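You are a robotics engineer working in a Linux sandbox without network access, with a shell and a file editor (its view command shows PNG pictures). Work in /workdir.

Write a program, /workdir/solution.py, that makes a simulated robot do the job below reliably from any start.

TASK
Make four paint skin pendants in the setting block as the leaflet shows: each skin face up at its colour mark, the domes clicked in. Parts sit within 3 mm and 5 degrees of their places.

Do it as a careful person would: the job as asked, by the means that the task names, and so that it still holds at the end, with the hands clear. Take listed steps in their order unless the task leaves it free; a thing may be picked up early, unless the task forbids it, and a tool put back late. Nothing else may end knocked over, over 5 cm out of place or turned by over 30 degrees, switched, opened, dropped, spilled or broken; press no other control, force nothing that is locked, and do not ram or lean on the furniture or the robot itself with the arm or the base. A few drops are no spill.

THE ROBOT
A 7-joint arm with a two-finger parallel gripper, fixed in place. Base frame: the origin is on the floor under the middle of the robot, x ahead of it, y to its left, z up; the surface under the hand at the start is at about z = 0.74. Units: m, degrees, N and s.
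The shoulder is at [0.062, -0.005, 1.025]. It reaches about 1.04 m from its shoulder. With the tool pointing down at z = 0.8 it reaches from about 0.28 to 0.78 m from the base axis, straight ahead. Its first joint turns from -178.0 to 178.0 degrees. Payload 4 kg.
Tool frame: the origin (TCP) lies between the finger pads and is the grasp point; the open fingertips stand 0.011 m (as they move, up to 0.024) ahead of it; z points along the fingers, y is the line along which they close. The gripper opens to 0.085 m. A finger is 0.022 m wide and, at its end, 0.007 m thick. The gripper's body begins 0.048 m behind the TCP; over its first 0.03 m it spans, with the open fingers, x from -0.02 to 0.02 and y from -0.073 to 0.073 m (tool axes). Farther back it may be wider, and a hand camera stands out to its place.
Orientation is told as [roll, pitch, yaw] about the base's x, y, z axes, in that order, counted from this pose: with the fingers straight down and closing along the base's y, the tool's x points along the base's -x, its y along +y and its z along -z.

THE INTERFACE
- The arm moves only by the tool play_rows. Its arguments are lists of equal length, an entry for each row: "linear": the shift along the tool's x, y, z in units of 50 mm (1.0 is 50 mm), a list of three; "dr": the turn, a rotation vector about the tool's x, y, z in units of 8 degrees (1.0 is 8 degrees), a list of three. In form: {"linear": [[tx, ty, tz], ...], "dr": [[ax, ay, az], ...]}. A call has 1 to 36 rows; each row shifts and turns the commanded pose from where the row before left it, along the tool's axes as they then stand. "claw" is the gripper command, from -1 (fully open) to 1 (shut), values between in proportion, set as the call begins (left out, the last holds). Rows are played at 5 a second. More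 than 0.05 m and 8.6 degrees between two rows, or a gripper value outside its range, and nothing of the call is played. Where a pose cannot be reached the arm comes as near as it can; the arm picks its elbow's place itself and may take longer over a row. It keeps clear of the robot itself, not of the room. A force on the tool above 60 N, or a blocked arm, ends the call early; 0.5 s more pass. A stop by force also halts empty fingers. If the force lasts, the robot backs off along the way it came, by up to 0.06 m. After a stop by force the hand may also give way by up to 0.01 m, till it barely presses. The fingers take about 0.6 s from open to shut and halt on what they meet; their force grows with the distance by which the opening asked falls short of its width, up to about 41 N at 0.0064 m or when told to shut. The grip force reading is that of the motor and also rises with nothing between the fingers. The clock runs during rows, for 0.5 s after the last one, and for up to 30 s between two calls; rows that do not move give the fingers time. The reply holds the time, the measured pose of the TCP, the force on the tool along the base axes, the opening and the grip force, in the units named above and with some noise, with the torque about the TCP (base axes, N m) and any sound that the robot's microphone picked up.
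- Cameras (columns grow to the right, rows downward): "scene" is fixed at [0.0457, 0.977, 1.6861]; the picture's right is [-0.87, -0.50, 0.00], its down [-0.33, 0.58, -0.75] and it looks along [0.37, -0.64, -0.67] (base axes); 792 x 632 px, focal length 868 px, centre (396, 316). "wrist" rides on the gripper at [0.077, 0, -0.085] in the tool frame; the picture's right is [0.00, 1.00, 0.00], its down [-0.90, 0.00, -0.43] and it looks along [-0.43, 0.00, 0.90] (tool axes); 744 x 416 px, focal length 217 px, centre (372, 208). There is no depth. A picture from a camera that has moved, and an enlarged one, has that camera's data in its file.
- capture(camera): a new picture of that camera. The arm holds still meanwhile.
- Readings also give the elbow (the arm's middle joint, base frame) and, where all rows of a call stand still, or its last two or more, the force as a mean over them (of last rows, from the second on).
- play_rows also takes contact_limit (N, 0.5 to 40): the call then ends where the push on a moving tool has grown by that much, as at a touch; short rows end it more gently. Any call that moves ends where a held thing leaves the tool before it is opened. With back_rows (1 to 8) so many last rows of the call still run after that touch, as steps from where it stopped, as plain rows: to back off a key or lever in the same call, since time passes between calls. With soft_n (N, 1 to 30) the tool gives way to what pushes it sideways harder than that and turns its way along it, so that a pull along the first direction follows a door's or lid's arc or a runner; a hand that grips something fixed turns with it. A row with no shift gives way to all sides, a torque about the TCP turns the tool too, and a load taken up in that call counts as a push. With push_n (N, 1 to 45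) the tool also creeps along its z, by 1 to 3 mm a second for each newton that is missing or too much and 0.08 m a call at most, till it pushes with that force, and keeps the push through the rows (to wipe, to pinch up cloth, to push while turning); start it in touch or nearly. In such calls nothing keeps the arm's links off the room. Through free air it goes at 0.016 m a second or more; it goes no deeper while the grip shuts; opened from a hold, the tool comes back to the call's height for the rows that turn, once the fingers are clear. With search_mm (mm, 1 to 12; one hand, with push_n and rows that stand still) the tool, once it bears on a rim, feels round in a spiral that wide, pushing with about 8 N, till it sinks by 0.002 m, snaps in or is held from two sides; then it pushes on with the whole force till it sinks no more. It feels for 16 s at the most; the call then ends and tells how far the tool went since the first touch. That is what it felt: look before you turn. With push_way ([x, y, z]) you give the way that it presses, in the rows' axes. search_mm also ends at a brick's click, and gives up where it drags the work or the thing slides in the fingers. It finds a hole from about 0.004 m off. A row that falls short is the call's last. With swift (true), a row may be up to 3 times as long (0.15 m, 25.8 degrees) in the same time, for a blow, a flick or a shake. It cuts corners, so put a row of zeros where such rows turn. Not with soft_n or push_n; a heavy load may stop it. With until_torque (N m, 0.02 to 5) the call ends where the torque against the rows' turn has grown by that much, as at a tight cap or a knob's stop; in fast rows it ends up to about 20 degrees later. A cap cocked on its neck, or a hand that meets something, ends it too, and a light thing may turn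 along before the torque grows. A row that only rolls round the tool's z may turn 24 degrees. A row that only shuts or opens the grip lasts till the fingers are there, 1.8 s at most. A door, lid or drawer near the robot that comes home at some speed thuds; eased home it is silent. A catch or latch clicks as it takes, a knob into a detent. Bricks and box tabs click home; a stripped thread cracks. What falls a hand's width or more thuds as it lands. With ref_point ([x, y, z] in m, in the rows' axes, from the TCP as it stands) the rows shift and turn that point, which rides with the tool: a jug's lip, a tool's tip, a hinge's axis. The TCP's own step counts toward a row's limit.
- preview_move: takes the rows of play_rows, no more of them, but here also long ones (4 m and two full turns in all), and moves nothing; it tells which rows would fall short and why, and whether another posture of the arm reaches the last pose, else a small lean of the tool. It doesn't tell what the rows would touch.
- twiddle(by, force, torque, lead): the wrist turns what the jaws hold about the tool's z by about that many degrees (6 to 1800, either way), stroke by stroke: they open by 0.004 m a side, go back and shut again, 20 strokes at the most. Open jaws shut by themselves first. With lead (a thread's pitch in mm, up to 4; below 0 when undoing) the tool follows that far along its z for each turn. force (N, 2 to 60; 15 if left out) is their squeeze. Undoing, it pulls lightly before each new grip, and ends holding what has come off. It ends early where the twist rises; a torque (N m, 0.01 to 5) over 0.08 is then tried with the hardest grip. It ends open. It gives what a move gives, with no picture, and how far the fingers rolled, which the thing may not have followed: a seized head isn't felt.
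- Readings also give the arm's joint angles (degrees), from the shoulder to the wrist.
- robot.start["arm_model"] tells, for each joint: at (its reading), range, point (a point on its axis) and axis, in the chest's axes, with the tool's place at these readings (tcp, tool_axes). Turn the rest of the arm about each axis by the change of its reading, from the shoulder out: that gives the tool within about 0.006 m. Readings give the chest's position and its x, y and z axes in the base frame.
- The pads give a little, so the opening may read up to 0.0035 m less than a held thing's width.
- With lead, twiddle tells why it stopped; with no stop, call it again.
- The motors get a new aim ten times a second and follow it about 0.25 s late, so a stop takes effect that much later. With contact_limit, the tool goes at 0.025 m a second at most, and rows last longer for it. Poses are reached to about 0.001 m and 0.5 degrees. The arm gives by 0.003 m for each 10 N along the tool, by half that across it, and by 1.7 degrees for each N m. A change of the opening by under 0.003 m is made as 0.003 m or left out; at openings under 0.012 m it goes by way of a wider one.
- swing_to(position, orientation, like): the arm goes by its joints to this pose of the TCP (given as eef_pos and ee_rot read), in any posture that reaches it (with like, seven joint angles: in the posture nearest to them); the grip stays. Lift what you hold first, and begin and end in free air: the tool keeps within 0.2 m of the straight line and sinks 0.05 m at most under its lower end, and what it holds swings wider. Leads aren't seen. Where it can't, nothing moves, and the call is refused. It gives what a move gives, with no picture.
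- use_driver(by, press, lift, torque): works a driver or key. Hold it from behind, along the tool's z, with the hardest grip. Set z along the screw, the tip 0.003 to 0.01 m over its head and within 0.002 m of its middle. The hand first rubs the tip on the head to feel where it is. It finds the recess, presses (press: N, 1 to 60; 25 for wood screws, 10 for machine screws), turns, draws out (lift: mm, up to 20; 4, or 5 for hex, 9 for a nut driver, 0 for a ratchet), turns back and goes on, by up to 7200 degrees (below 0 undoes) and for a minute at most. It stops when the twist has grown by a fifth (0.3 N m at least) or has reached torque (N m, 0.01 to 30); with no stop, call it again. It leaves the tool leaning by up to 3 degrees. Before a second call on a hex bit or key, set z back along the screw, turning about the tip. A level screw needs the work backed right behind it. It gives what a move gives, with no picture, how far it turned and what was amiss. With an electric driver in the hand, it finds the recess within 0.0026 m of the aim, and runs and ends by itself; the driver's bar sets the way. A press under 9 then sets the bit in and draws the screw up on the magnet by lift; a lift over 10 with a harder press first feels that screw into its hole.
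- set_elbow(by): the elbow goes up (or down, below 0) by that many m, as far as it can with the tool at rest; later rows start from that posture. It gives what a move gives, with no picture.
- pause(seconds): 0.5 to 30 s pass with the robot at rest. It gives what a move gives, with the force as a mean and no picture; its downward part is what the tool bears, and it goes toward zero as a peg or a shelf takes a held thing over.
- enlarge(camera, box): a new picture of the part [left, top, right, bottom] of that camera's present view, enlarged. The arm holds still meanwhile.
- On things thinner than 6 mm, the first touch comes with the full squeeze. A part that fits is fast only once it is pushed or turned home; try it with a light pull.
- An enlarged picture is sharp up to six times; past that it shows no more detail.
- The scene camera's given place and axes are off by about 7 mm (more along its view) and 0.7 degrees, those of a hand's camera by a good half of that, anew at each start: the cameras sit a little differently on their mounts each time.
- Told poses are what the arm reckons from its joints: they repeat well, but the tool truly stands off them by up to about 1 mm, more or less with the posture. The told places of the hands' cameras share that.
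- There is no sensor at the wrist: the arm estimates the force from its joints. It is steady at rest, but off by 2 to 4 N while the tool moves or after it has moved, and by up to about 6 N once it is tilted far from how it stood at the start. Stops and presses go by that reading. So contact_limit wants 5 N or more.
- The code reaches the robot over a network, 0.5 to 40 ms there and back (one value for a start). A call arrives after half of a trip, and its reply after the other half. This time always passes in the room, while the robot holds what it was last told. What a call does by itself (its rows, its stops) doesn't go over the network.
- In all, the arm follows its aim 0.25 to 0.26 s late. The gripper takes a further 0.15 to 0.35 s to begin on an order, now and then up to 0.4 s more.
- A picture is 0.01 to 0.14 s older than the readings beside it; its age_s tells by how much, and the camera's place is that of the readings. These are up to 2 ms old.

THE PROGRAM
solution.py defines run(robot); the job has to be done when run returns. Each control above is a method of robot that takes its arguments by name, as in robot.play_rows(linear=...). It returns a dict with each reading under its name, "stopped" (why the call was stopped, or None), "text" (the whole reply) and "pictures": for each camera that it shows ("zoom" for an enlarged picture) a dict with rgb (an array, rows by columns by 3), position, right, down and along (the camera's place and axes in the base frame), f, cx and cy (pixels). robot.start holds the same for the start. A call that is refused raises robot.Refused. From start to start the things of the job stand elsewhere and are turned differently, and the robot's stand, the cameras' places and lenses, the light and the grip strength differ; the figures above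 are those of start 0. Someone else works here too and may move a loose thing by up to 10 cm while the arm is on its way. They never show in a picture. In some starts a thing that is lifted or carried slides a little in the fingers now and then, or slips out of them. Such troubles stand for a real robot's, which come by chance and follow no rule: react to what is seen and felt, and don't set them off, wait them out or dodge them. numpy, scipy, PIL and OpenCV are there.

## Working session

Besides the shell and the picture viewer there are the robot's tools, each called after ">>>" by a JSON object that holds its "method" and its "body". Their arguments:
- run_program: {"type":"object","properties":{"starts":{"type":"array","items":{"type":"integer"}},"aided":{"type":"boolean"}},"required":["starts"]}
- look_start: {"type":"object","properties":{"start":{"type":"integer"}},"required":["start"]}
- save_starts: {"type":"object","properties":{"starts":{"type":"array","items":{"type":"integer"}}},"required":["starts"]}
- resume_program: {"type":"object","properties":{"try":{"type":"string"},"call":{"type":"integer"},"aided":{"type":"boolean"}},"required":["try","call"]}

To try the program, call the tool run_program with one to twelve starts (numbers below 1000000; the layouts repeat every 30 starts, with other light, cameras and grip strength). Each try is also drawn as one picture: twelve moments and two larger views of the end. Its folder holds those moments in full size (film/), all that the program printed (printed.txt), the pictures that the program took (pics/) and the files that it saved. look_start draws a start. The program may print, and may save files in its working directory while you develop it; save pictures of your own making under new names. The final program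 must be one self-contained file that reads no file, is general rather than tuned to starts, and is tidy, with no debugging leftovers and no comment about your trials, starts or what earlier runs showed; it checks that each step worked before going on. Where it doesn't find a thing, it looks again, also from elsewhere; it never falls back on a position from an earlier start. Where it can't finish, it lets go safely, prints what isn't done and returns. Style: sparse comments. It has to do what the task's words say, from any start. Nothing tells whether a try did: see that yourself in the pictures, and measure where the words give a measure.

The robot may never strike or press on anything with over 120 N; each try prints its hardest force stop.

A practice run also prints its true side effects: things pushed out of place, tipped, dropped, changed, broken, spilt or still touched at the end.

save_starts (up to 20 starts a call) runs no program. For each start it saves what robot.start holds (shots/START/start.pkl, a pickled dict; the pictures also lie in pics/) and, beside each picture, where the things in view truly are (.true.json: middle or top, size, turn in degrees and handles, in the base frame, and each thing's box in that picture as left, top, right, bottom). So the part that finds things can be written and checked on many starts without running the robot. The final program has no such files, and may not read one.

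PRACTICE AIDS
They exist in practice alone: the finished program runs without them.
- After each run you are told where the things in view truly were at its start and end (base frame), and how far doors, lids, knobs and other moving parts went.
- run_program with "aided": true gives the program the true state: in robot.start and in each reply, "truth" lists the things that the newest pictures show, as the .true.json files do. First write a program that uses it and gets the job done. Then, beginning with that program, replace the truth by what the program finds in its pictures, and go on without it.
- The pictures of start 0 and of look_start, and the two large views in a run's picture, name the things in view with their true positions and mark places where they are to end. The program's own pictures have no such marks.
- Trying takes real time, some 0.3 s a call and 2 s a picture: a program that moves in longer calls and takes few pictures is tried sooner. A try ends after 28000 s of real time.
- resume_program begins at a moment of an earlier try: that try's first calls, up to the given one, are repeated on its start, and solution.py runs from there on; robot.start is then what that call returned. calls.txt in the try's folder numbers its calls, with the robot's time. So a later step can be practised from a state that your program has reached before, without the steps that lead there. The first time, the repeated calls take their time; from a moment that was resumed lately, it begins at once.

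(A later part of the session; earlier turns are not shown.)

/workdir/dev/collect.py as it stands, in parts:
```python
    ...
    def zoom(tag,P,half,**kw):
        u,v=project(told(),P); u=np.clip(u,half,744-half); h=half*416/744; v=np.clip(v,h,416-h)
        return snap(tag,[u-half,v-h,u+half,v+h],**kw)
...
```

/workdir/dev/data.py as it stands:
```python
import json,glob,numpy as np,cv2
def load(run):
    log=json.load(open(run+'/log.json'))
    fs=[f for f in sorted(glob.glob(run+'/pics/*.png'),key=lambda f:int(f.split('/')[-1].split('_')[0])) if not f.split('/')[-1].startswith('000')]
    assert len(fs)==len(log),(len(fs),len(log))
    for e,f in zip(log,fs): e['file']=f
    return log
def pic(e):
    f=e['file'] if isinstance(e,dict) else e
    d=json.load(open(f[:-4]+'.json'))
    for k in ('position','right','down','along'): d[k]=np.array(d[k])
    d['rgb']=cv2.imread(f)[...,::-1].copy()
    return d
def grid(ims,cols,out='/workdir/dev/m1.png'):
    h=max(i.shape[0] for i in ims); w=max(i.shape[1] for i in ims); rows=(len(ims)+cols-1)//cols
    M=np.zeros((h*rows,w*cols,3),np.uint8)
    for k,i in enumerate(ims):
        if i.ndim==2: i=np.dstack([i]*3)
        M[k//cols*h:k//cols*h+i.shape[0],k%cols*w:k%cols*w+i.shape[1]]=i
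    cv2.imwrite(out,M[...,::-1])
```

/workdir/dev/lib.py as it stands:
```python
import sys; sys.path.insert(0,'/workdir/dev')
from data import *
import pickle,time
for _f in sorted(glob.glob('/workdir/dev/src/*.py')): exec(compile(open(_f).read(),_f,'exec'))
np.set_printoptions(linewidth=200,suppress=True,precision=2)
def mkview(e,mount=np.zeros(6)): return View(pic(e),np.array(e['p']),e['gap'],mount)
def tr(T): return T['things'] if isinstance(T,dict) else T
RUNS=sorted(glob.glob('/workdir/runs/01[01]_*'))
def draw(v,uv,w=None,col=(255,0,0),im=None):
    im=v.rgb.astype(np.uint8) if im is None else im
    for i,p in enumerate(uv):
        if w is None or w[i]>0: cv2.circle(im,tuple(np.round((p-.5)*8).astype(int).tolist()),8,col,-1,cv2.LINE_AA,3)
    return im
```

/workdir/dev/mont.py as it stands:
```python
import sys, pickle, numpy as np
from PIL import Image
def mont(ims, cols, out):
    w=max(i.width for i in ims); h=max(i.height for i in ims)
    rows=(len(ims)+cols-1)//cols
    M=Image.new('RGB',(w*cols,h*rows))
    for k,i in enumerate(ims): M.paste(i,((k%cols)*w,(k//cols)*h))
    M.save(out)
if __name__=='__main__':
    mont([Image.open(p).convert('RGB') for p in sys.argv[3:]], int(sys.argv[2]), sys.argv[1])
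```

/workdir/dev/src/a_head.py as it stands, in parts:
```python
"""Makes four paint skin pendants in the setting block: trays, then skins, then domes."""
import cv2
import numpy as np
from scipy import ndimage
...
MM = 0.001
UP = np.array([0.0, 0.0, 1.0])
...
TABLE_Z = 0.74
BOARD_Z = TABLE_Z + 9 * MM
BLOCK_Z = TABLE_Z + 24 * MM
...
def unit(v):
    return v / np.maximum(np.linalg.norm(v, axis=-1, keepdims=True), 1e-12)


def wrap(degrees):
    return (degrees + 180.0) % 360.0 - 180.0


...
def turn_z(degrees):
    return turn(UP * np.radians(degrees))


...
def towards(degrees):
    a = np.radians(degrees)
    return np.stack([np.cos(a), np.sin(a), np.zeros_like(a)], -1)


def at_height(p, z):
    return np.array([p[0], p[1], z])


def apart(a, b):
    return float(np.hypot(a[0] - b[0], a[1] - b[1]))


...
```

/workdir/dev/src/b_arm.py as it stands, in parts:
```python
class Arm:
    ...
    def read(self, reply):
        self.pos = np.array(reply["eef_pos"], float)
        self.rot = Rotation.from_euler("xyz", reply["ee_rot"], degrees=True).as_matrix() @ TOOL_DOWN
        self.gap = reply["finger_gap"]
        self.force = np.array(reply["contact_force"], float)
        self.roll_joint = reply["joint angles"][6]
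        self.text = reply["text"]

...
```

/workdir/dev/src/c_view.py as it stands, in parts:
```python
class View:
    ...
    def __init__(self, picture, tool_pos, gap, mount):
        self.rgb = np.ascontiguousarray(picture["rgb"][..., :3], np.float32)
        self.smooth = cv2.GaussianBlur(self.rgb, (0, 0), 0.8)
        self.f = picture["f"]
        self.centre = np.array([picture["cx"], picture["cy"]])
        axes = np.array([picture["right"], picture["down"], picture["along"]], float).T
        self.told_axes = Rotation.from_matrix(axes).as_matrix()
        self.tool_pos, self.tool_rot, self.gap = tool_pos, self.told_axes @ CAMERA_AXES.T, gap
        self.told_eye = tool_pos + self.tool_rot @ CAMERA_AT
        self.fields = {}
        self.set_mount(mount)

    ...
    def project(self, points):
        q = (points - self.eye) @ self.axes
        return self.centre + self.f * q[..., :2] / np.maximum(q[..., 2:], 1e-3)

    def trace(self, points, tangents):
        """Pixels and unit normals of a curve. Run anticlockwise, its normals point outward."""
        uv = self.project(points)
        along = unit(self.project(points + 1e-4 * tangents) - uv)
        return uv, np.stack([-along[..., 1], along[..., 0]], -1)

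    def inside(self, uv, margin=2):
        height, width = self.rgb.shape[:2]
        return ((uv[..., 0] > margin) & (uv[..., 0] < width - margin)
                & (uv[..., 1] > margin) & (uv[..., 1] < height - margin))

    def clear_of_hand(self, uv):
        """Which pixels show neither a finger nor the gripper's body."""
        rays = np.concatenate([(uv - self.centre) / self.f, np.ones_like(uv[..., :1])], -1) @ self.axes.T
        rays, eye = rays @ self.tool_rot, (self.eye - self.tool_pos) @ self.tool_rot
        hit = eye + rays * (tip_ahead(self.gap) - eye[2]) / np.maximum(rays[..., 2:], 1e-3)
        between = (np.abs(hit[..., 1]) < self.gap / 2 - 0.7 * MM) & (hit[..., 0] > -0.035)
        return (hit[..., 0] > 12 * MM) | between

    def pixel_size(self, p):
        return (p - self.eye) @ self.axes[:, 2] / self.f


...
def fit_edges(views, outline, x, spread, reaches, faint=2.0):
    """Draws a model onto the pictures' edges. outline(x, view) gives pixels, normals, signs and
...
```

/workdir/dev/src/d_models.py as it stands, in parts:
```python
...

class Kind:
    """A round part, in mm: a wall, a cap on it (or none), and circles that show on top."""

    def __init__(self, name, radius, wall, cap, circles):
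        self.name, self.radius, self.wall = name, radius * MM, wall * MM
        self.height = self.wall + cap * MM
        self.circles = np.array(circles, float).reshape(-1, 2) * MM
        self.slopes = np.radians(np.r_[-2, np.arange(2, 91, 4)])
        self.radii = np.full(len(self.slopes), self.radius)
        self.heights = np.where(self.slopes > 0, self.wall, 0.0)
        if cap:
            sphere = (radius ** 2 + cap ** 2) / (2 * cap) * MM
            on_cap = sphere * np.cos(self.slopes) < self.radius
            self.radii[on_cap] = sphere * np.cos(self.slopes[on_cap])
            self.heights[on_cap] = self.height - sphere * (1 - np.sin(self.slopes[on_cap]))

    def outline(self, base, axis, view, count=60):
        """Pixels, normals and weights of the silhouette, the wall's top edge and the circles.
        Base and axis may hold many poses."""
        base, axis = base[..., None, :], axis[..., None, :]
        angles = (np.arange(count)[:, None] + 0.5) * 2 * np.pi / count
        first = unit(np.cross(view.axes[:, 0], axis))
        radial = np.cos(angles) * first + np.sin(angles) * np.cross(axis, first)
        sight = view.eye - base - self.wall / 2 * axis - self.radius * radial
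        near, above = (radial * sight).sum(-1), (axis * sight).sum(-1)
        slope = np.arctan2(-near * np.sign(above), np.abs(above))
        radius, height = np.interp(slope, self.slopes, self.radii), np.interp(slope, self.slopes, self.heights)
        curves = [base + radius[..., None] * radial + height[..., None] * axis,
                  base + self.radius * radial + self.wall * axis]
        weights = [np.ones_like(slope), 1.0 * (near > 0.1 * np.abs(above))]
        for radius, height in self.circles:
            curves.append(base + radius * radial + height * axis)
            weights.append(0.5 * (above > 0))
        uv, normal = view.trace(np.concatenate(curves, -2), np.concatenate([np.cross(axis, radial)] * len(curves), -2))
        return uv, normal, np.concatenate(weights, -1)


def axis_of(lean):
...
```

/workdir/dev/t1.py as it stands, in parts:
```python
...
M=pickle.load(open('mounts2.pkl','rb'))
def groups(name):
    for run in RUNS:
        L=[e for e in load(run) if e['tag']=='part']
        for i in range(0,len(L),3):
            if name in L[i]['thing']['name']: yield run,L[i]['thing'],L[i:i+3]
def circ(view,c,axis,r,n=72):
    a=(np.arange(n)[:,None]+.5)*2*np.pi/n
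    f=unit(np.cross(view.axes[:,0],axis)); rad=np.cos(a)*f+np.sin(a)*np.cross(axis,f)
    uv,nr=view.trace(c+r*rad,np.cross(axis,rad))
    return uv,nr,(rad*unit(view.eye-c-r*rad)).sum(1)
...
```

```bash
cd /workdir/dev; cat > t4.py <<'E'
from t1 import *
res=[];ims=[]
for run,t,es in groups('dome'):
    if t.get('tilt',0)>1: continue
    V=[mkview(e,M[run]) for e in es]
    c=np.array(t['centre'])
    def outline(x,v):
        k=V.index(v); p=x[:3]+v.axes[:,:2]@x[7+2*k:9+2*k]
        a=circ(v,p,UP,x[3]); b=circ(v,p+x[4]*UP,UP,x[5])
        return np.vstack([a[0],b[0]]),np.vstack([a[1],b[1]]),np.r_[np.ones(72),-np.ones(72)],np.r_[a[2]>.1,b[2]>.1]*1.
    x0=np.r_[c[:2],.748,.0152,.006,.0152,0,np.zeros(6)]
    x,s=fit_edges(V,outline,x0,[MM,MM,MM,1e-6,MM,1e-6,1e-6]+[.3*MM]*6,(14,12,8,5))
    x,s=fit_edges(V,outline,x,[MM,MM,MM,MM,MM,MM,1e-6]+[.1*MM]*6,(5,4,3,2,2))
    print(run[-8:],t['centre'][2],t['foot_top_z'],(x[:2]-c[:2])*1e3,x[2:6]*1e3,x[7:]*1e3,'%.2f'%s)
    res.append(x)
    if len(ims)<4:
        for v in V[:2]:
            o=outline(x,v); im=np.clip((v.rgb-30)*2.2,0,255).astype(np.uint8); 
            k=V.index(v); p=x[:3]+v.axes[:,:2]@x[7+2*k:9+2*k]
            K=Kind('d',15.1,6,6.6,[]); u,n,w=K.outline(p,UP,v,30)
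            ims.append(draw(v,u,w,im=im))
print(np.median(res,0)*1e3)
grid(ims,2)
E
python t4.py
```

```text
0_start0 0.755 [0.749, 0.762] [-0.87 -0.33] [748.71  15.26   7.37  15.19] [ 0.06 -0.12 -0.06  0.12  0.03  0.08] 1.00
0_start0 0.755 [0.749, 0.762] [-1.09 -0.57] [748.61  15.27   7.37  15.2 ] [ 0.1  -0.14 -0.09  0.14  0.04  0.08] 1.00
_start19 0.755 [0.749, 0.762] [-0.09  0.27] [748.65  15.26   7.41  15.21] [ 0.09  0.03 -0.1  -0.56  0.19  0.52] 1.00
_start19 0.755 [0.749, 0.762] [-0.04  0.41] [748.65  15.27   7.42  15.22] [-0.08 -0.03 -0.11 -0.43  0.3   0.44] 1.00
_start26 0.755 [0.749, 0.762] [0.26 1.01] [748.62  15.25   7.45  15.22] [-0.06 -0.08 -0.07  0.04  0.11  0.12] 1.00
_start38 0.755 [0.749, 0.762] [ 0.27 -0.04] [749.65  15.3    7.28  15.21] [ 0.16 -0.16 -0.1  -0.03 -0.03  0.21] 1.00
_start38 0.755 [0.749, 0.762] [-0.16 -0.22] [749.41  15.29   7.28  15.2 ] [ 0.16 -0.24  0.09 -0.12 -0.14  0.45] 0.90
_start42 0.755 [0.749, 0.762] [-0.2  -0.38] [748.48  15.24   7.42  15.22] [ 0.06 -0.17 -0.05 -0.06  0.08  0.23] 1.00
_start42 0.755 [0.749, 0.762] [-0.89  0.04] [748.07  15.21   7.56  15.18] [-0.01  0.08 -0.03 -0.03  0.08  0.01] 0.91
_start50 0.755 [0.749, 0.762] [ 0.57 -1.  ] [748.61  15.29   7.41  15.23] [-0.04  0.06 -0.09  0.46 -0.04 -0.6 ] 0.87
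_start53 0.755 [0.749, 0.762] [-0.55 -0.17] [749.01  15.23   7.39  15.21] [ 0.04  0.05 -0.16  0.49 -0.03 -0.48] 1.00
_start54 0.755 [0.749, 0.762] [-0.52  0.85] [749.25  15.29   7.46  15.23] [-0.05 -0.09 -0.2   0.26  0.1  -0.12] 1.00
_start57 0.755 [0.749, 0.762] [-0.01 -0.05] [749.28  15.26   7.35  15.21] [ 0.04  0.   -0.11 -0.11  0.13  0.11] 1.00
[ 616.48 -161.73  748.65   15.26    7.41   15.21    0.      0.04   -0.08   -0.09   -0.03    0.08    0.11]
```

View /workdir/dev/m1.png

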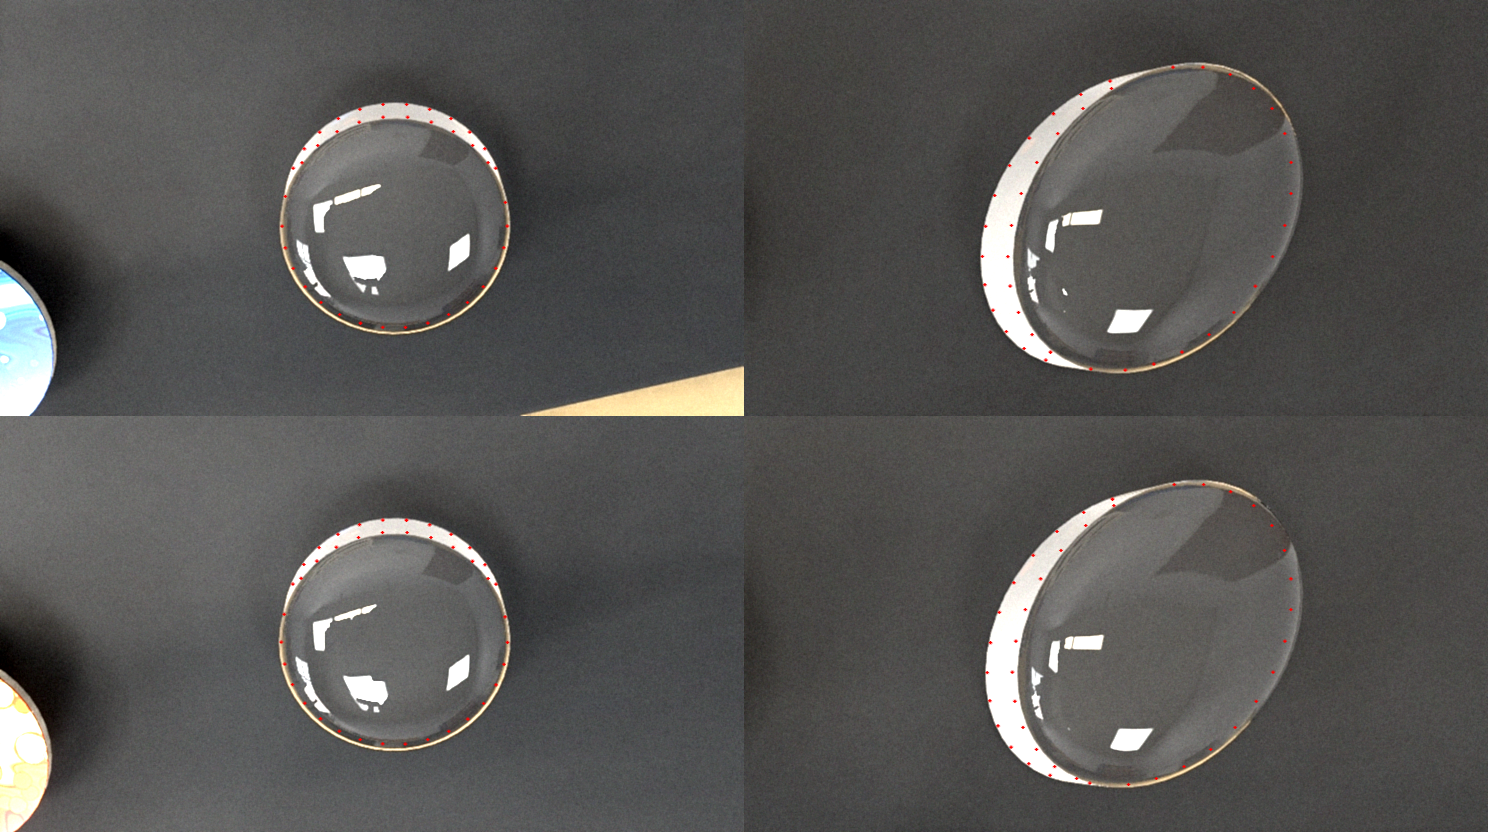

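```bash
cd /workdir/dev; python - <<'E'
s=open('src/d_models.py').read()
i=s.index('class Kind:')
s=s[:i]+'''class Kind:
    """A round part, in mm: a wall, a cap on it (or none), and rings (radius, height, sign) on top."""

    def __init__(self, name, radius, wall, cap, rings=()):
        self.name, self.radius, self.wall, self.cap = name, radius * MM, wall * MM, cap * MM
        self.height = self.wall + self.cap
        self.rings = [(r * MM, h * MM, sign) for r, h, sign in rings]

    def outline(self, base, axis, view, count=60):
        """Pixels, normals, signs and weights of the silhouette, the wall's top edge and the rings.
        Base and axis may hold many poses."""
        base, axis = base[..., None, :], axis[..., None, :]
        angles = (np.arange(count)[:, None] + 0.5) * 2 * np.pi / count
        first = unit(np.cross(view.axes[:, 0], axis))
        radial = np.cos(angles) * first + np.sin(angles) * np.cross(axis, first)
        sight = view.eye - base - self.wall / 2 * axis - self.radius * radial
        near, above = (radial * sight).sum(-1, keepdims=True), (axis * sight).sum(-1, keepdims=True)
        bulge = unit(np.concatenate([self.radius * np.abs(above), -self.cap * near * np.sign(above)], -1))
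        top = near * above < 0
        radius = self.radius * np.where(top, bulge[..., :1], 1)
        curves = [radius * radial + top * (self.wall + self.cap * bulge[..., 1:]) * axis,
                  self.radius * radial + self.wall * axis]
        signs, weights = [0, 0], [np.ones_like(near), 1.0 * (near > 0.1 * np.abs(above))]
        for radius, height, sign in self.rings:
            curves.append(radius * radial + height * axis)
            signs.append(sign)
            weights.append(1.0 * (above > 0))
        tangents = np.concatenate([np.cross(axis, radial)] * len(curves), -2)
        uv, normal = view.trace(base + np.concatenate(curves, -2), tangents)
        return uv, normal, np.repeat(signs, count), np.concatenate(weights, -2)[..., 0] * view.clear_of_hand(uv)


def axis_of(lean):
    """The unit axis whose horizontal angles from the vertical are these two, in radians."""
    angle = np.maximum(np.linalg.norm(lean, axis=-1, keepdims=True), 1e-9)
    return np.concatenate([np.sin(angle) * lean / angle, np.cos(angle)], -1)
'''
open('src/d_models.py','w').write(s)
E
cat > t5.py <<'E'
from t1 import *
res=[];ims=[]
for run,t,es in groups('dome'):
    if t.get('tilt',0)>1: continue
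    V=[mkview(e,M[run]) for e in es]
    c=np.array(t['centre'])
    def outline(x,v):
        k=V.index(v); p=x[:3]+v.axes[:,:2]@x[4+2*k:6+2*k]
        return Kind('d',15.24,7.4,x[3]).outline(p,UP,v)
    x,s=fit_edges(V,outline,np.r_[c[:2],.7487,5.5,np.zeros(6)],[MM,MM,MM,1]+[.3*MM]*6,(10,8,5,3,2))
    print(run[-8:],x[2]*1e3,x[3],'%.2f'%s)
    if len(ims)<2:
        for v in V[:2]:
            o=outline(x,v); im=np.clip((v.rgb-30)*2.2,0,255).astype(np.uint8); ims.append(draw(v,o[0],o[3],im=im))
for run,t,es in groups('tray'):
    if t.get('tilt',0)>1 or t['centre'][2]<.75: continue
    V=[mkview(e,M[run]) for e in es]
    c=np.array(t['centre'])-0.004*towards(t['yaw']+90)
    def outline(x,v,loop=False):
        k=V.index(v); p=x[:3]+v.axes[:,:2]@x[5+2*k:7+2*k]
        a=circ(v,p,UP,x[3]); b=circ(v,p,UP,x[4])
        o=np.vstack([a[0],b[0]]),np.vstack([a[1],b[1]]),np.r_[np.ones(72),-np.ones(72)],np.ones(144)
        return o
    x,s=fit_edges(V,outline,np.r_[c[:2],.7572,.01755,.01647,np.zeros(6)],[MM,MM,2*MM,1e-6,1e-6]+[.2*MM]*6,(14,12,8,5))
    x,s=fit_edges(V,outline,x,[MM,MM,2*MM,MM,MM]+[.2*MM]*6,(5,3,2))
    def lo(y,v):
        k=V.index(v); p=x[:3]+v.axes[:,:2]@x[5+2*k:7+2*k]
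        q=p+y[0]*towards(y[1])+y[2]*UP
        a=circ(v,q,UP,y[3],24); b=circ(v,q,UP,y[4],24)
        uv=np.vstack([a[0],b[0]]); rim=circ(v,p,UP,.0185)[0]
        vis=np.array([cv2.pointPolygonTest(rim.astype(np.float32),tuple(map(float,u)),False)<0 for u in uv])
        return uv,np.vstack([a[1],b[1]]),np.r_[np.ones(24),-np.ones(24)],vis*1.
    y,s2=fit_edges(V,lo,[.0213,t['yaw']+90,-.006,.0047,.0023],[MM,2,MM,MM/2,MM/2],(10,8,5,3,2))
    print(run[-8:],x[2:5]*1e3,x[5:]*1e3,'%.2f'%s,y[[0,2,3,4]]*1e3,'%.1f %.2f'%(y[1]-t['yaw']-90,s2))
    res.append(np.r_[x[2:5],y[[0,2,3,4]]])
print(np.median(res,0)*1e3)
grid(ims,2)
E
python t5.py
```

```text
0_start0 748.7614729826581 3.7937297297109396 0.93
0_start0 748.6634211392853 3.8286443374441594 0.93
_start19 748.7841763975629 4.531370482281127 0.90
_start19 748.7297931001378 4.276932563513991 0.92
_start26 748.6613483295467 3.5239266385456665 0.97
_start38 749.5119638821493 4.010650782471426 0.99
_start38 749.3174392077037 3.874930869872703 0.97
_start42 748.414621521096 3.4788388493582962 0.96
_start42 748.0787433979452 4.0857024772989 0.94
_start50 748.7589204490546 4.739136449004122 0.91
_start53 748.8060115480275 3.6665944437907645 0.96
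_start54 749.2224497704341 4.505902102818624 0.92
_start57 749.0750066443197 3.7371009544753355 0.98
0_start0 [756.81  17.56  16.44] [ 0.07  0.08  0.04  0.09 -0.2  -0.1 ] 0.72 [21.41 -6.42  5.04  2.66] 0.3 0.94
0_start0 [756.66  17.55  16.45] [ 0.02  0.21  0.3  -0.14 -0.35  0.  ] 0.82 [21.42 -6.57  5.07  2.68] -0.2 0.95
_start19 [756.7   17.56  16.46] [ 0.05  0.06  0.17 -0.62  0.2   0.58] 0.78 [21.47 -6.44  5.06  2.7 ] -0.2 0.88
_start19 [757.01  17.54  16.46] [ 0.14  0.02  0.37 -0.41 -0.16  0.39] 0.79 [21.43 -6.76  5.04  2.69] -0.1 0.95
_start26 [756.52  17.57  16.49] [ 0.15  0.19  0.02 -0.06 -0.14 -0.09] 0.83 [21.49 -6.39  5.04  2.71] 0.1 0.95
_start26 [756.49  17.55  16.46] [-0.03  0.43  0.27 -0.29 -0.07 -0.06] 0.84 [21.52 -6.8   5.08  2.7 ] -0.3 0.95
_start38 [757.81  17.54  16.45] [ 0.38 -0.07 -0.1  -0.08 -0.27  0.18] 0.81 [21.38 -6.51  5.04  2.68] 0.2 0.95
_start38 [757.67  17.55  16.45] [ 0.19 -0.01  0.1  -0.26 -0.04  0.3 ] 0.84 [21.36 -6.38  5.03  2.68] -0.2 0.98
_start42 [756.26  17.55  16.47] [ 0.05  0.1  -0.03 -0.09 -0.14  0.03] 0.90 [21.44 -6.45  5.04  2.7 ] 0.4 0.96
_start42 [756.37  17.52  16.47] [ 0.09  0.21  0.14 -0.34 -0.21  0.17] 0.90 [21.44 -6.4   5.02  2.72] 0.4 0.95
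_start42 [756.69  17.55  16.46] [ 0.27 -0.03 -0.27 -0.03 -0.06  0.01] 0.77 [21.43 -6.38  5.03  2.69] -0.2 0.95
_start42 [756.48  17.54  16.47] [ 0.17 -0.16 -0.03 -0.27 -0.18  0.26] 0.82 [21.44 -6.51  5.04  2.71] -0.2 0.96
_start50 [757.13  17.59  16.47] [ 0.12 -0.09 -0.45  0.5   0.12 -0.49] 0.78 [21.44 -6.5   5.05  2.7 ] -0.3 0.96
_start50 [757.05  17.53  16.45] [-0.31  0.14  0.05  0.3  -0.04 -0.44] 0.83 [21.39 -6.41  5.06  2.68] -0.0 0.95
_start53 [756.79  17.54  16.47] [-0.06  0.11  0.14  0.22 -0.37 -0.25] 0.86 [21.43 -6.51  5.04  2.7 ] -0.1 0.99
_start53 [756.83  17.55  16.48] [-0.27 -0.29  0.06  0.42 -0.04 -0.33] 0.90 [21.47 -6.5   5.03  2.73] 0.3 0.90
_start53 [756.84  17.54  16.47] [-0.07 -0.28  0.1   0.46 -0.19 -0.15] 0.86 [21.44 -6.52  5.03  2.71] 0.0 0.95
_start53 [756.8   17.53  16.47] [-0.24  0.01  0.13  0.23 -0.02 -0.19] 0.88 [21.43 -6.47  5.03  2.71] -0.2 0.97
_start54 [757.68  17.57  16.45] [ 0.16  0.03  0.11 -0.12 -0.29  0.19] 0.81 [21.46 -6.56  5.08  2.66] 0.3 0.98
_start54 [757.73  17.57  16.45] [ 0.45  0.08 -0.14 -0.17 -0.45  0.14] 0.82 [21.45 -6.6   5.09  2.65] 0.2 0.97
_start54 [757.66  17.56  16.45] [ 0.41 -0.09 -0.   -0.28 -0.37  0.28] 0.80 [21.42 -6.48  5.08  2.65] 0.1 0.98
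_start57 [757.19  17.54  16.46] [ 0.22  0.27 -0.05 -0.19 -0.22 -0.07] 0.88 [21.4  -6.54  5.04  2.7 ] -0.1 0.95
_start57 [757.05  17.53  16.47] [-0.04  0.16 -0.01  0.01 -0.12 -0.15] 0.88 [21.41 -6.44  5.02  2.71] -0.4 0.95
_start57 [757.03  17.57  16.47] [-0.27 -0.06  0.09  0.12 -0.02 -0.02] 0.91 [21.45 -6.44  5.03  2.7 ] 0.0 0.96
[756.84  17.55  16.46  21.43  -6.49   5.04   2.7 ]
```

View /workdir/dev/m1.png

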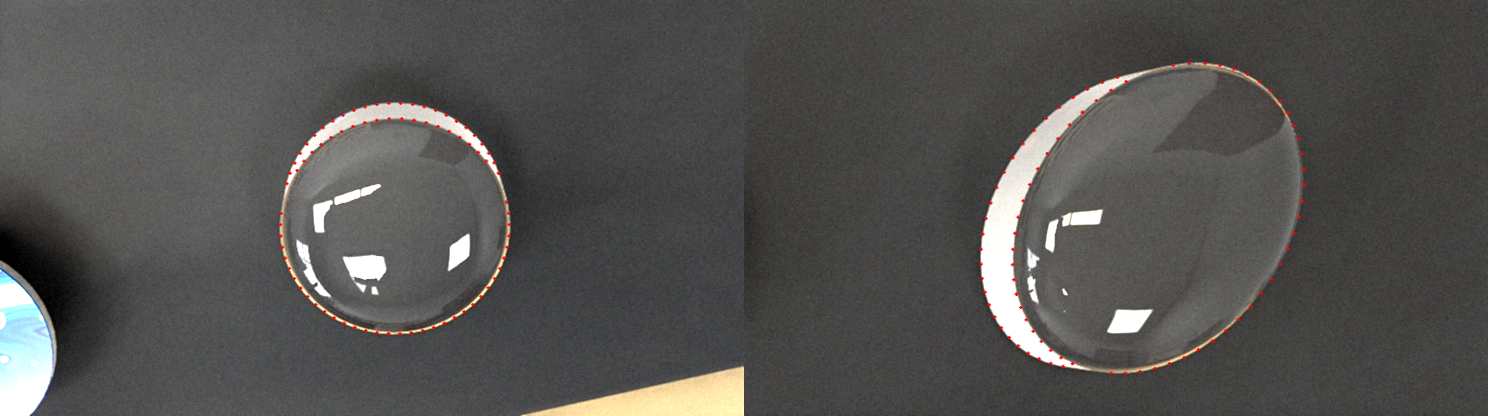

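```bash
cd /workdir/dev; cat > t6.py <<'E'
from lib import *
for s in range(0,30,2):
    T=json.load(open(glob.glob(f'/workdir/shots/{s}/pics/*scene.true.json')[0]))['things']
    b=[t for t in T if t['name']=='paint skin board']; k=[t for t in T if t['name']=='setting block'][0]
    if not b: print(s,'no board'); continue
    b=b[0]
    o=[]
    for t in sorted(T,key=lambda t:t['name']):
        if 'skin disc' in t['name']:
            d=(np.array(t['centre'])-b['centre'])@turn_z(b['yaw'])
            o.append('%s %4d,%4d y%4d'%(t['name'][:2],d[0]*1e3,d[1]*1e3,wrap(t['yaw']-b['yaw'])))
    print(s,b['yaw'],k['yaw'],' | '.join(o))
print(set(t['name'] for t in T))
E
python t6.py; ls /workdir/runs/00[3-6]*/pics | head -60 | tr '\n' ' '
```

```text
0 -87.0 -179.0 bl  -28, -34 y   0 | gr  -90, -34 y   0 | or  -28,  30 y   0 | pi  -90,  30 y   0
2 no board
4 -88.0 -38.0 bl  -27, -35 y   0 | gr  -89, -34 y   0 | or  -27,  29 y   0 | pi  -90,  30 y   0
6 no board
8 -84.0 -64.0 bl  -27, -34 y   0 | gr  -90, -34 y   0 | or  -28,  30 y   0 | pi  -90,  29 y   0
10 -87.0 173.0 bl  -27, -34 y   0 | gr  -89, -34 y   0 | or  -27,  29 y   0 | pi  -89,  29 y   0
12 no board
14 no board
16 -86.0 -44.0 bl  -28, -35 y   0 | gr  -90, -34 y   0 | or  -27,  30 y   0 | pi  -90,  30 y   0
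18 -89.0 -21.0 bl  -27, -34 y   0 | gr  -89, -35 y   0 | or  -28,  30 y   0 | pi  -90,  29 y   0
20 -82.0 172.0 bl  -29, -34 y   0 | gr  -90, -33 y   0 | or  -28,  30 y   0 | pi  -90,  30 y   0
22 -92.0 -173.0 bl  -27, -34 y   0 | gr  -89, -36 y   0 | or  -28,  30 y   0 | pi  -90,  28 y   0
24 -93.0 164.0 bl  -28, -35 y   0 | gr  -90, -34 y   0 | or  -27,  29 y   0 | pi  -89,  30 y   0
26 no board
28 -90.0 9.0 bl  -28, -35 y   0 | gr  -90, -35 y   0 | or  -28,  30 y   0 | pi  -90,  30 y   0
{'green paint skin disc', 'setting block', 'paint skin board', 'pink paint skin disc', 'pendant tray', 'clear dome', 'orange paint skin disc', 'blue paint skin disc'}
/workdir/runs/003_start1/pics: 000_scene.json 000_scene.png 000_wrist.json 000_wrist.png  /workdir/runs/004_start1/pics: 000_scene.json 000_scene.png 000_wrist.json 000_wrist.png 001_zoom.json 001_zoom.png  /workdir/runs/005_start1/pics: 000_scene.json 000_scene.png 000_wrist.json 000_wrist.png 001_zoom.json 001_zoom.png 002_zoom.json 002_zoom.png 003_zoom.json 003_zoom.png 004_zoom.json 004_zoom.png 005_zoom.json 005_zoom.png 006_zoom.json 006_zoom.png 007_zoom.json 007_zoom.png 008_zoom.json 008_zoom.png 009_zoom.json 009_zoom.png 010_zoom.json 010_zoom.png 011_zoom.json 011_zoom.png 012_zoom.json 012_zoom.png  /workdir/runs/006_start0/pics: 000_scene.json 000_scene.png 000_wrist.json 000_wrist.png 005_wrist.json 005_wrist.png 006_zoom.json 006_zoom.png 009_wrist.json 009_wrist.png 010_zoom.json 010_zoom.png 012_wrist.json 012_wrist.png 013_zoom.json 
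```

```bash
cd /workdir; ls runs/006_start0/pics runs/004_start1/pics| tr '\n' ' '; python dev/mont.py 2>&1 | tail -3; python - <<'E'
import sys; sys.path.insert(0,'dev')
from data import *
fs=sorted(glob.glob('runs/005_start1/pics/*zoom.png'))
grid([cv2.resize(pic(f)['rgb'],None,fx=.45,fy=.45,interpolation=cv2.INTER_AREA) for f in fs],4)
E
```

```text
runs/004_start1/pics: 000_scene.json 000_scene.png 000_wrist.json 000_wrist.png 001_zoom.json 001_zoom.png  runs/006_start0/pics: 000_scene.json 000_scene.png 000_wrist.json 000_wrist.png 005_wrist.json 005_wrist.png 006_zoom.json 006_zoom.png 009_wrist.json 009_wrist.png 010_zoom.json 010_zoom.png 012_wrist.json 012_wrist.png 013_zoom.json 013_zoom.png 016_wrist.json 016_wrist.png 017_zoom.json 017_zoom.png 019_wrist.json 019_wrist.png 020_zoom.json 020_zoom.png 023_wrist.json 023_wrist.png 024_zoom.json 024_zoom.png 026_wrist.json 026_wrist.png 027_zoom.json 027_zoom.png 029_wrist.json 029_wrist.png 030_zoom.json 030_zoom.png 033_wrist.json 033_wrist.png 034_zoom.json 034_zoom.png 038_wrist.json 038_wrist.png 039_zoom.json 039_zoom.png 041_wrist.json 041_wrist.png 042_zoom.json 042_zoom.png 044_wrist.json 044_wrist.png 045_zoom.json 045_zoom.png 047_wrist.json 047_wrist.png 048_zoom.json 048_zoom.png 051_wrist.json 051_wrist.png 052_zoom.json 052_zoom.png     mont([Image.open(p).convert('RGB') for p in sys.argv[3:]], int(sys.argv[2]), sys.argv[1])
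                                                                   ~~~~~~~~^^^
IndexError: list index out of range
```

View /workdir/dev/m1.png

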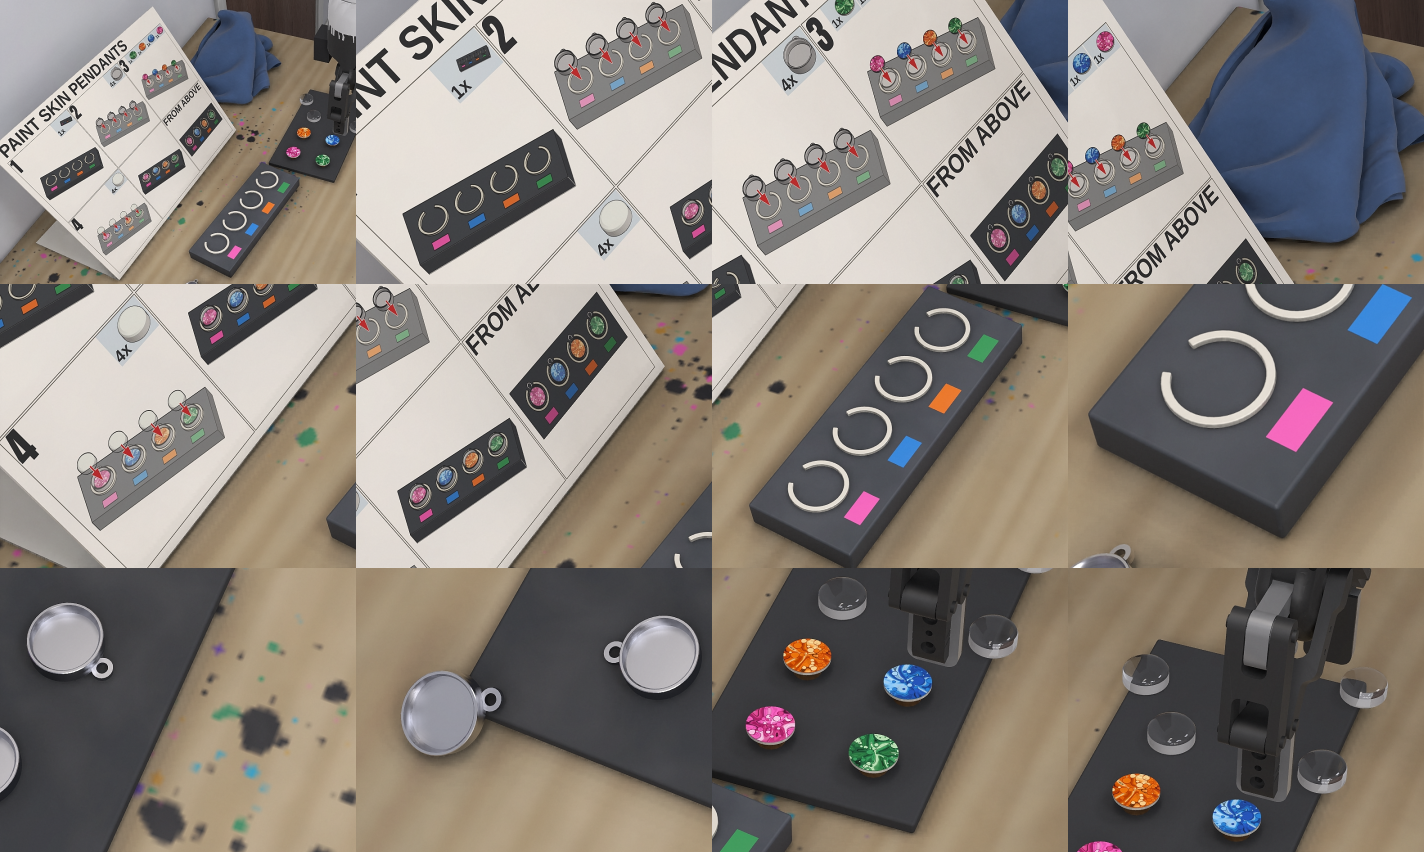

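```bash
cd /workdir/dev; python - <<'E'
s=open('src/a_head.py').read()
s=s.replace('import cv2\n','import copy\n\nimport cv2\n',1)
s=s.replace('BOARD_Z = TABLE_Z + 9 * MM','BOARD_Z = TABLE_Z + 8.7 * MM')
open('src/a_head.py','w').write(s)
s=open('src/c_view.py').read()
s=s.replace("        self.fields = {}\n","        self.valid = np.ones(self.rgb.shape[:2], np.uint8)\n")
s=s.replace('''    def pixel_size(self, p):
        return (p - self.eye) @ self.axes[:, 2] / self.f
''','''    def matrix(self):
        """Takes directions in the base frame to pixel indices."""
        cx, cy = self.centre - 0.5
        return np.array([[self.f, 0, cx], [0, self.f, cy], [0, 0, 1]]) @ self.axes.T

    def from_above(self, middle, count, step):
        """The same sight redrawn as a square plan of the level through the middle: x right, y up."""
        plan = copy.copy(self)
        plan.axes, plan.f = np.diag([1.0, -1.0, -1.0]), (self.eye[2] - middle[2]) / step
        plan.centre = count / 2 - (middle - self.eye)[:2] * (1, -1) / step
        warp = self.matrix() @ np.linalg.inv(plan.matrix())
        flags = cv2.INTER_LINEAR | cv2.WARP_INVERSE_MAP
        plan.smooth = cv2.warpPerspective(self.smooth, warp, (count, count), None, flags, cv2.BORDER_REPLICATE)
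        plan.valid = cv2.warpPerspective(self.valid, warp, (count, count), None, flags)
        plan.rgb = plan.smooth
        return plan
''')
open('src/c_view.py','w').write(s)
E
cat > src/e_parts.py <<'E'


TRAY = Kind("tray", 17.85, 8.3, 0, [(17.55, 8.3, 1), (16.46, 8.3, -1)])
SKIN = Kind("skin", 14.65, 1.5, 0, [(14.65, 1.5, 0)])
DOME = Kind("dome", 15.24, 7.4, 4.3)
POST_Z = BOARD_Z + 10 * MM
GRID = 0.5 * MM
BINS = 12


def blurred(image, sigma):
    return cv2.GaussianBlur(image, (0, 0), sigma)


def edge_field(view, middle, count, slack):
    """A plan, and for each edge direction a map of where it has a sharp edge, however faint."""
    fine = view.from_above(middle, 2 * count, GRID / 2)
    soft = blurred(fine.smooth, 3)
    gx, gy, sx, sy = (cv2.Sobel(image, -1, k, 1 - k) for image in (fine.smooth - soft, soft) for k in (1, 0))
    terms = np.dstack([(gx * gx - gy * gy).sum(2), 2 * (gx * gy).sum(2), (gx * gx + gy * gy).sum(2),
                       (sx * sx + sy * sy).sum(2)])
    terms = cv2.resize(blurred(terms, 1), (count, count), interpolation=cv2.INTER_AREA)
    plan = view.from_above(middle, count, GRID)
    valid = cv2.erode(plan.valid, np.ones((5, 5), np.uint8)) > 0
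    grain = np.percentile(terms[valid, 2], 30) if valid.any() else 1.0
    scale = valid / (terms[..., 2] + SOFT * terms[..., 3] + GRAIN * grain + 1)
    field = [np.maximum(scale * (terms[..., 0] * np.cos(a) + terms[..., 1] * np.sin(a)), 0) ** 2
             for a in np.arange(BINS) * 2 * np.pi / BINS]
    return plan, np.array([blurred(f.astype(np.float32), slack / GRID) for f in field])

SOFT=0.7
GRAIN=3

def match(views, middle, span, guesses, slack):
    """Slides each guess (kind, heights, axes) about within span of the middle. For each it gives the
    best score at every place of the grid, and the index of the pose that scored it."""
    side = 2 * int(span / GRID) + 1
    count = side + 139
    fields = [edge_field(view, middle, count, slack) for view in views]
    for kind, heights, axes in guesses:
        bases = at_height(middle, 0) + heights[:, None] * UP
        total = np.zeros((len(bases), side, side), np.float32)
        for plan, field in fields:
            windows = np.lib.stride_tricks.sliding_window_view(field, (side, side), (1, 2))
            uv, normal, _, weight = kind.outline(bases, axes, plan, 36)
            corner = np.clip(uv.astype(int) - side // 2, 0, count - side)
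            way = np.round(np.arctan2(normal[..., 1], normal[..., 0]) * BINS / np.pi).astype(int) % BINS
            for i, used in enumerate(weight > 0):
                score = windows[way[i, used], corner[i, used, 1], corner[i, used, 0]].sum(0) / max(used.sum(), 20)
                total[i] += cv2.dilate(score, np.ones((3, 3), np.uint8)) / len(views)
        yield total.max(0), total.argmax(0)


def grid_point(middle, side, row, column):
    return middle + GRID * np.array([column - side // 2, side // 2 - row, 0])


def leaning_poses(kind, tilts, step, lifts=(0,)):
    """Heights and axes of a part that leans with its low edge on the table, or lifted off it."""
    heights, axes = [], []
    for tilt in tilts:
        ways = np.linspace(0, 360, int(360 * np.sin(np.radians(tilt)) / step) + 1, endpoint=False)
        for lift in lifts:
            axes.append(axis_of(np.radians(tilt) * towards(ways)[:, :2]))
            heights.append(np.full(len(ways), TABLE_Z + lift + kind.radius * np.sin(np.radians(tilt))))
    return np.concatenate(heights), np.vstack(axes)
E
python - <<'E'
s=open('/workdir/dev/src/d_models.py').read()
s=s.replace("[np.ones_like(near), 1.0 * (near > 0.1 * np.abs(above))]","[np.ones_like(near), 1.0 * (near > 0.1 * np.abs(above))]\n        if self.rings:\n            curves, signs, weights = [], [], []")
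open('/workdir/dev/src/d_models.py','w').write(s)
E
cat > t7.py <<'E'
from t1 import *
import lib
if len(sys.argv)>1: lib.SOFT=float(sys.argv[1]); lib.GRAIN=float(sys.argv[2])
def cup(t):
    return np.array(t['centre'])-(0.004*towards(t['yaw']+90) if 'tray' in t['name'] else 0)
true={k:[] for k in ('tray','skin','dome')}; false={k:[] for k in true}; ims=[]; t0=time.time(); n=0
for run in RUNS:
    L=load(run)
    for i,e in enumerate(L):
        if e['tag']=='survey': T=[t for t in tr(e['truth']) if 'board' not in t['name'] and 'block' not in t['name']]; B=[t for t in tr(L[1]['truth']) if 'block' in t['name']][0]
        if e['tag']!='tile': continue
        v=mkview(e,M[run]); n+=1
        d=v.axes@np.r_[(np.array([372,208])-v.centre)/v.f,1]; mid=v.eye+d*(0.756-v.eye[2])/d[2]
        G=[]
        for K in (TRAY,SKIN,DOME):
            h,a=leaning_poses(K,[0],1,(4*MM,) if K!=SKIN else (2*MM,18*MM))
            if K!=SKIN:
                h2,a2=leaning_poses(K,[24 if K==TRAY else 32],18); h=np.r_[h,h2]; a=np.r_[a,a2]
            G.append((K,h,a))
        for (K,h,a),(S,I) in zip(G,match([v],mid,0.11,G,0.5*MM)):
            pk=(S==ndimage.maximum_filter(S,41))&(S>0.08)
            P=[(S[r,c],grid_point(mid,len(S),r,c)) for r,c in zip(*np.nonzero(pk))]
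            for t in T:
                if K.name not in t['name']: continue
                ring=cup(t)+K.radius*towards(np.arange(0,360,30.))
                if not (v.inside(v.project(ring)).all() and v.clear_of_hand(v.project(ring)).all()): continue
                s=[s for s,p in P if apart(p,cup(t))<0.008]
                true[K.name].append((max(s+[0]),run[-7:],i,t.get('tilt')))
            for s,p in P:
                q=(p-B['centre'])@turn_z(B['yaw'])
                if all(apart(p,cup(t))>0.02 for t in T) and (abs(q[0])>.135 or abs(q[1])>.055): false[K.name].append((s,run[-7:],i,p))
print((time.time()-t0)/n)
for k in true:
    true[k].sort(key=lambda x:x[0]); false[k].sort(key=lambda x:-x[0])
    print(k,len(true[k]),'true',np.percentile([x[0] for x in true[k]],[0,5,20,50,100]),[x[1:] for x in true[k][:3]])
    print('  false',np.array([x[0] for x in false[k][:12]]),false[k][:3])
E
python t7.py
```

```text
0.5163847075568305
tray 22 true [0.24 0.26 0.41 0.63 0.72] [('start26', 21, 32), ('start19', 19, 26), ('start54', 22, 30)]
  false [0.14 0.14 0.14 0.14 0.14 0.14 0.14 0.14 0.14 0.14 0.14 0.14] [(np.float32(0.1440028), 'start38', 37, array([ 0.65, -0.16,  0.76])), (np.float32(0.1440028), 'start38', 37, array([ 0.66, -0.16,  0.76])), (np.float32(0.1440028), 'start38', 37, array([ 0.66, -0.16,  0.76]))]
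skin 29 true [0.14 0.16 0.18 0.22 0.31] [('start54', 38, 0), ('start54', 39, 0), ('_start0', 38, 0)]
  false [0.15 0.15 0.15 0.15 0.15 0.15 0.15 0.15 0.15 0.15 0.15 0.15] [(np.float32(0.14974792), 'start53', 21, array([0.6 , 0.42, 0.76])), (np.float32(0.14974792), 'start53', 21, array([0.6 , 0.42, 0.76])), (np.float32(0.14974792), 'start53', 21, array([0.6 , 0.42, 0.76]))]
dome 28 true [0.14 0.18 0.24 0.33 0.66] [('start54', 36, 35), ('start54', 36, 40), ('start53', 37, 39)]
  false [0.17 0.17 0.17 0.17 0.17 0.17 0.17 0.17 0.17 0.16 0.16 0.16] [(np.float32(0.17431916), 'start19', 39, array([0.78, 0.01, 0.76])), (np.float32(0.17431916), 'start19', 39, array([0.78, 0.01, 0.76])), (np.float32(0.17431916), 'start19', 39, array([0.78, 0.01, 0.76]))]
```

```bash
cd /workdir/dev; cat > t8.py <<'E'
from t1 import *
import lib
lib.SOFT=float(sys.argv[1]); lib.GRAIN=float(sys.argv[2])
ims=[]
for run,i in (('54',36),('53',37),('54',38),('26',21),('19',39),('53',21)):
    run=[r for r in RUNS if r.endswith('t'+run)][0]
    v=mkview(load(run)[i],M[run])
    d=v.axes@np.r_[(np.array([372,208])-v.centre)/v.f,1]; mid=v.eye+d*(0.756-v.eye[2])/d[2]
    plan,F=edge_field(v,mid,440,0.3*MM)
    ims+=[(plan.rgb*plan.valid[...,None]).astype(np.uint8),np.clip(F.max(0)*400,0,255).astype(np.uint8)]
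grid(ims,4)
E
python t8.py 0.7 3
```

```text
(no output)
```

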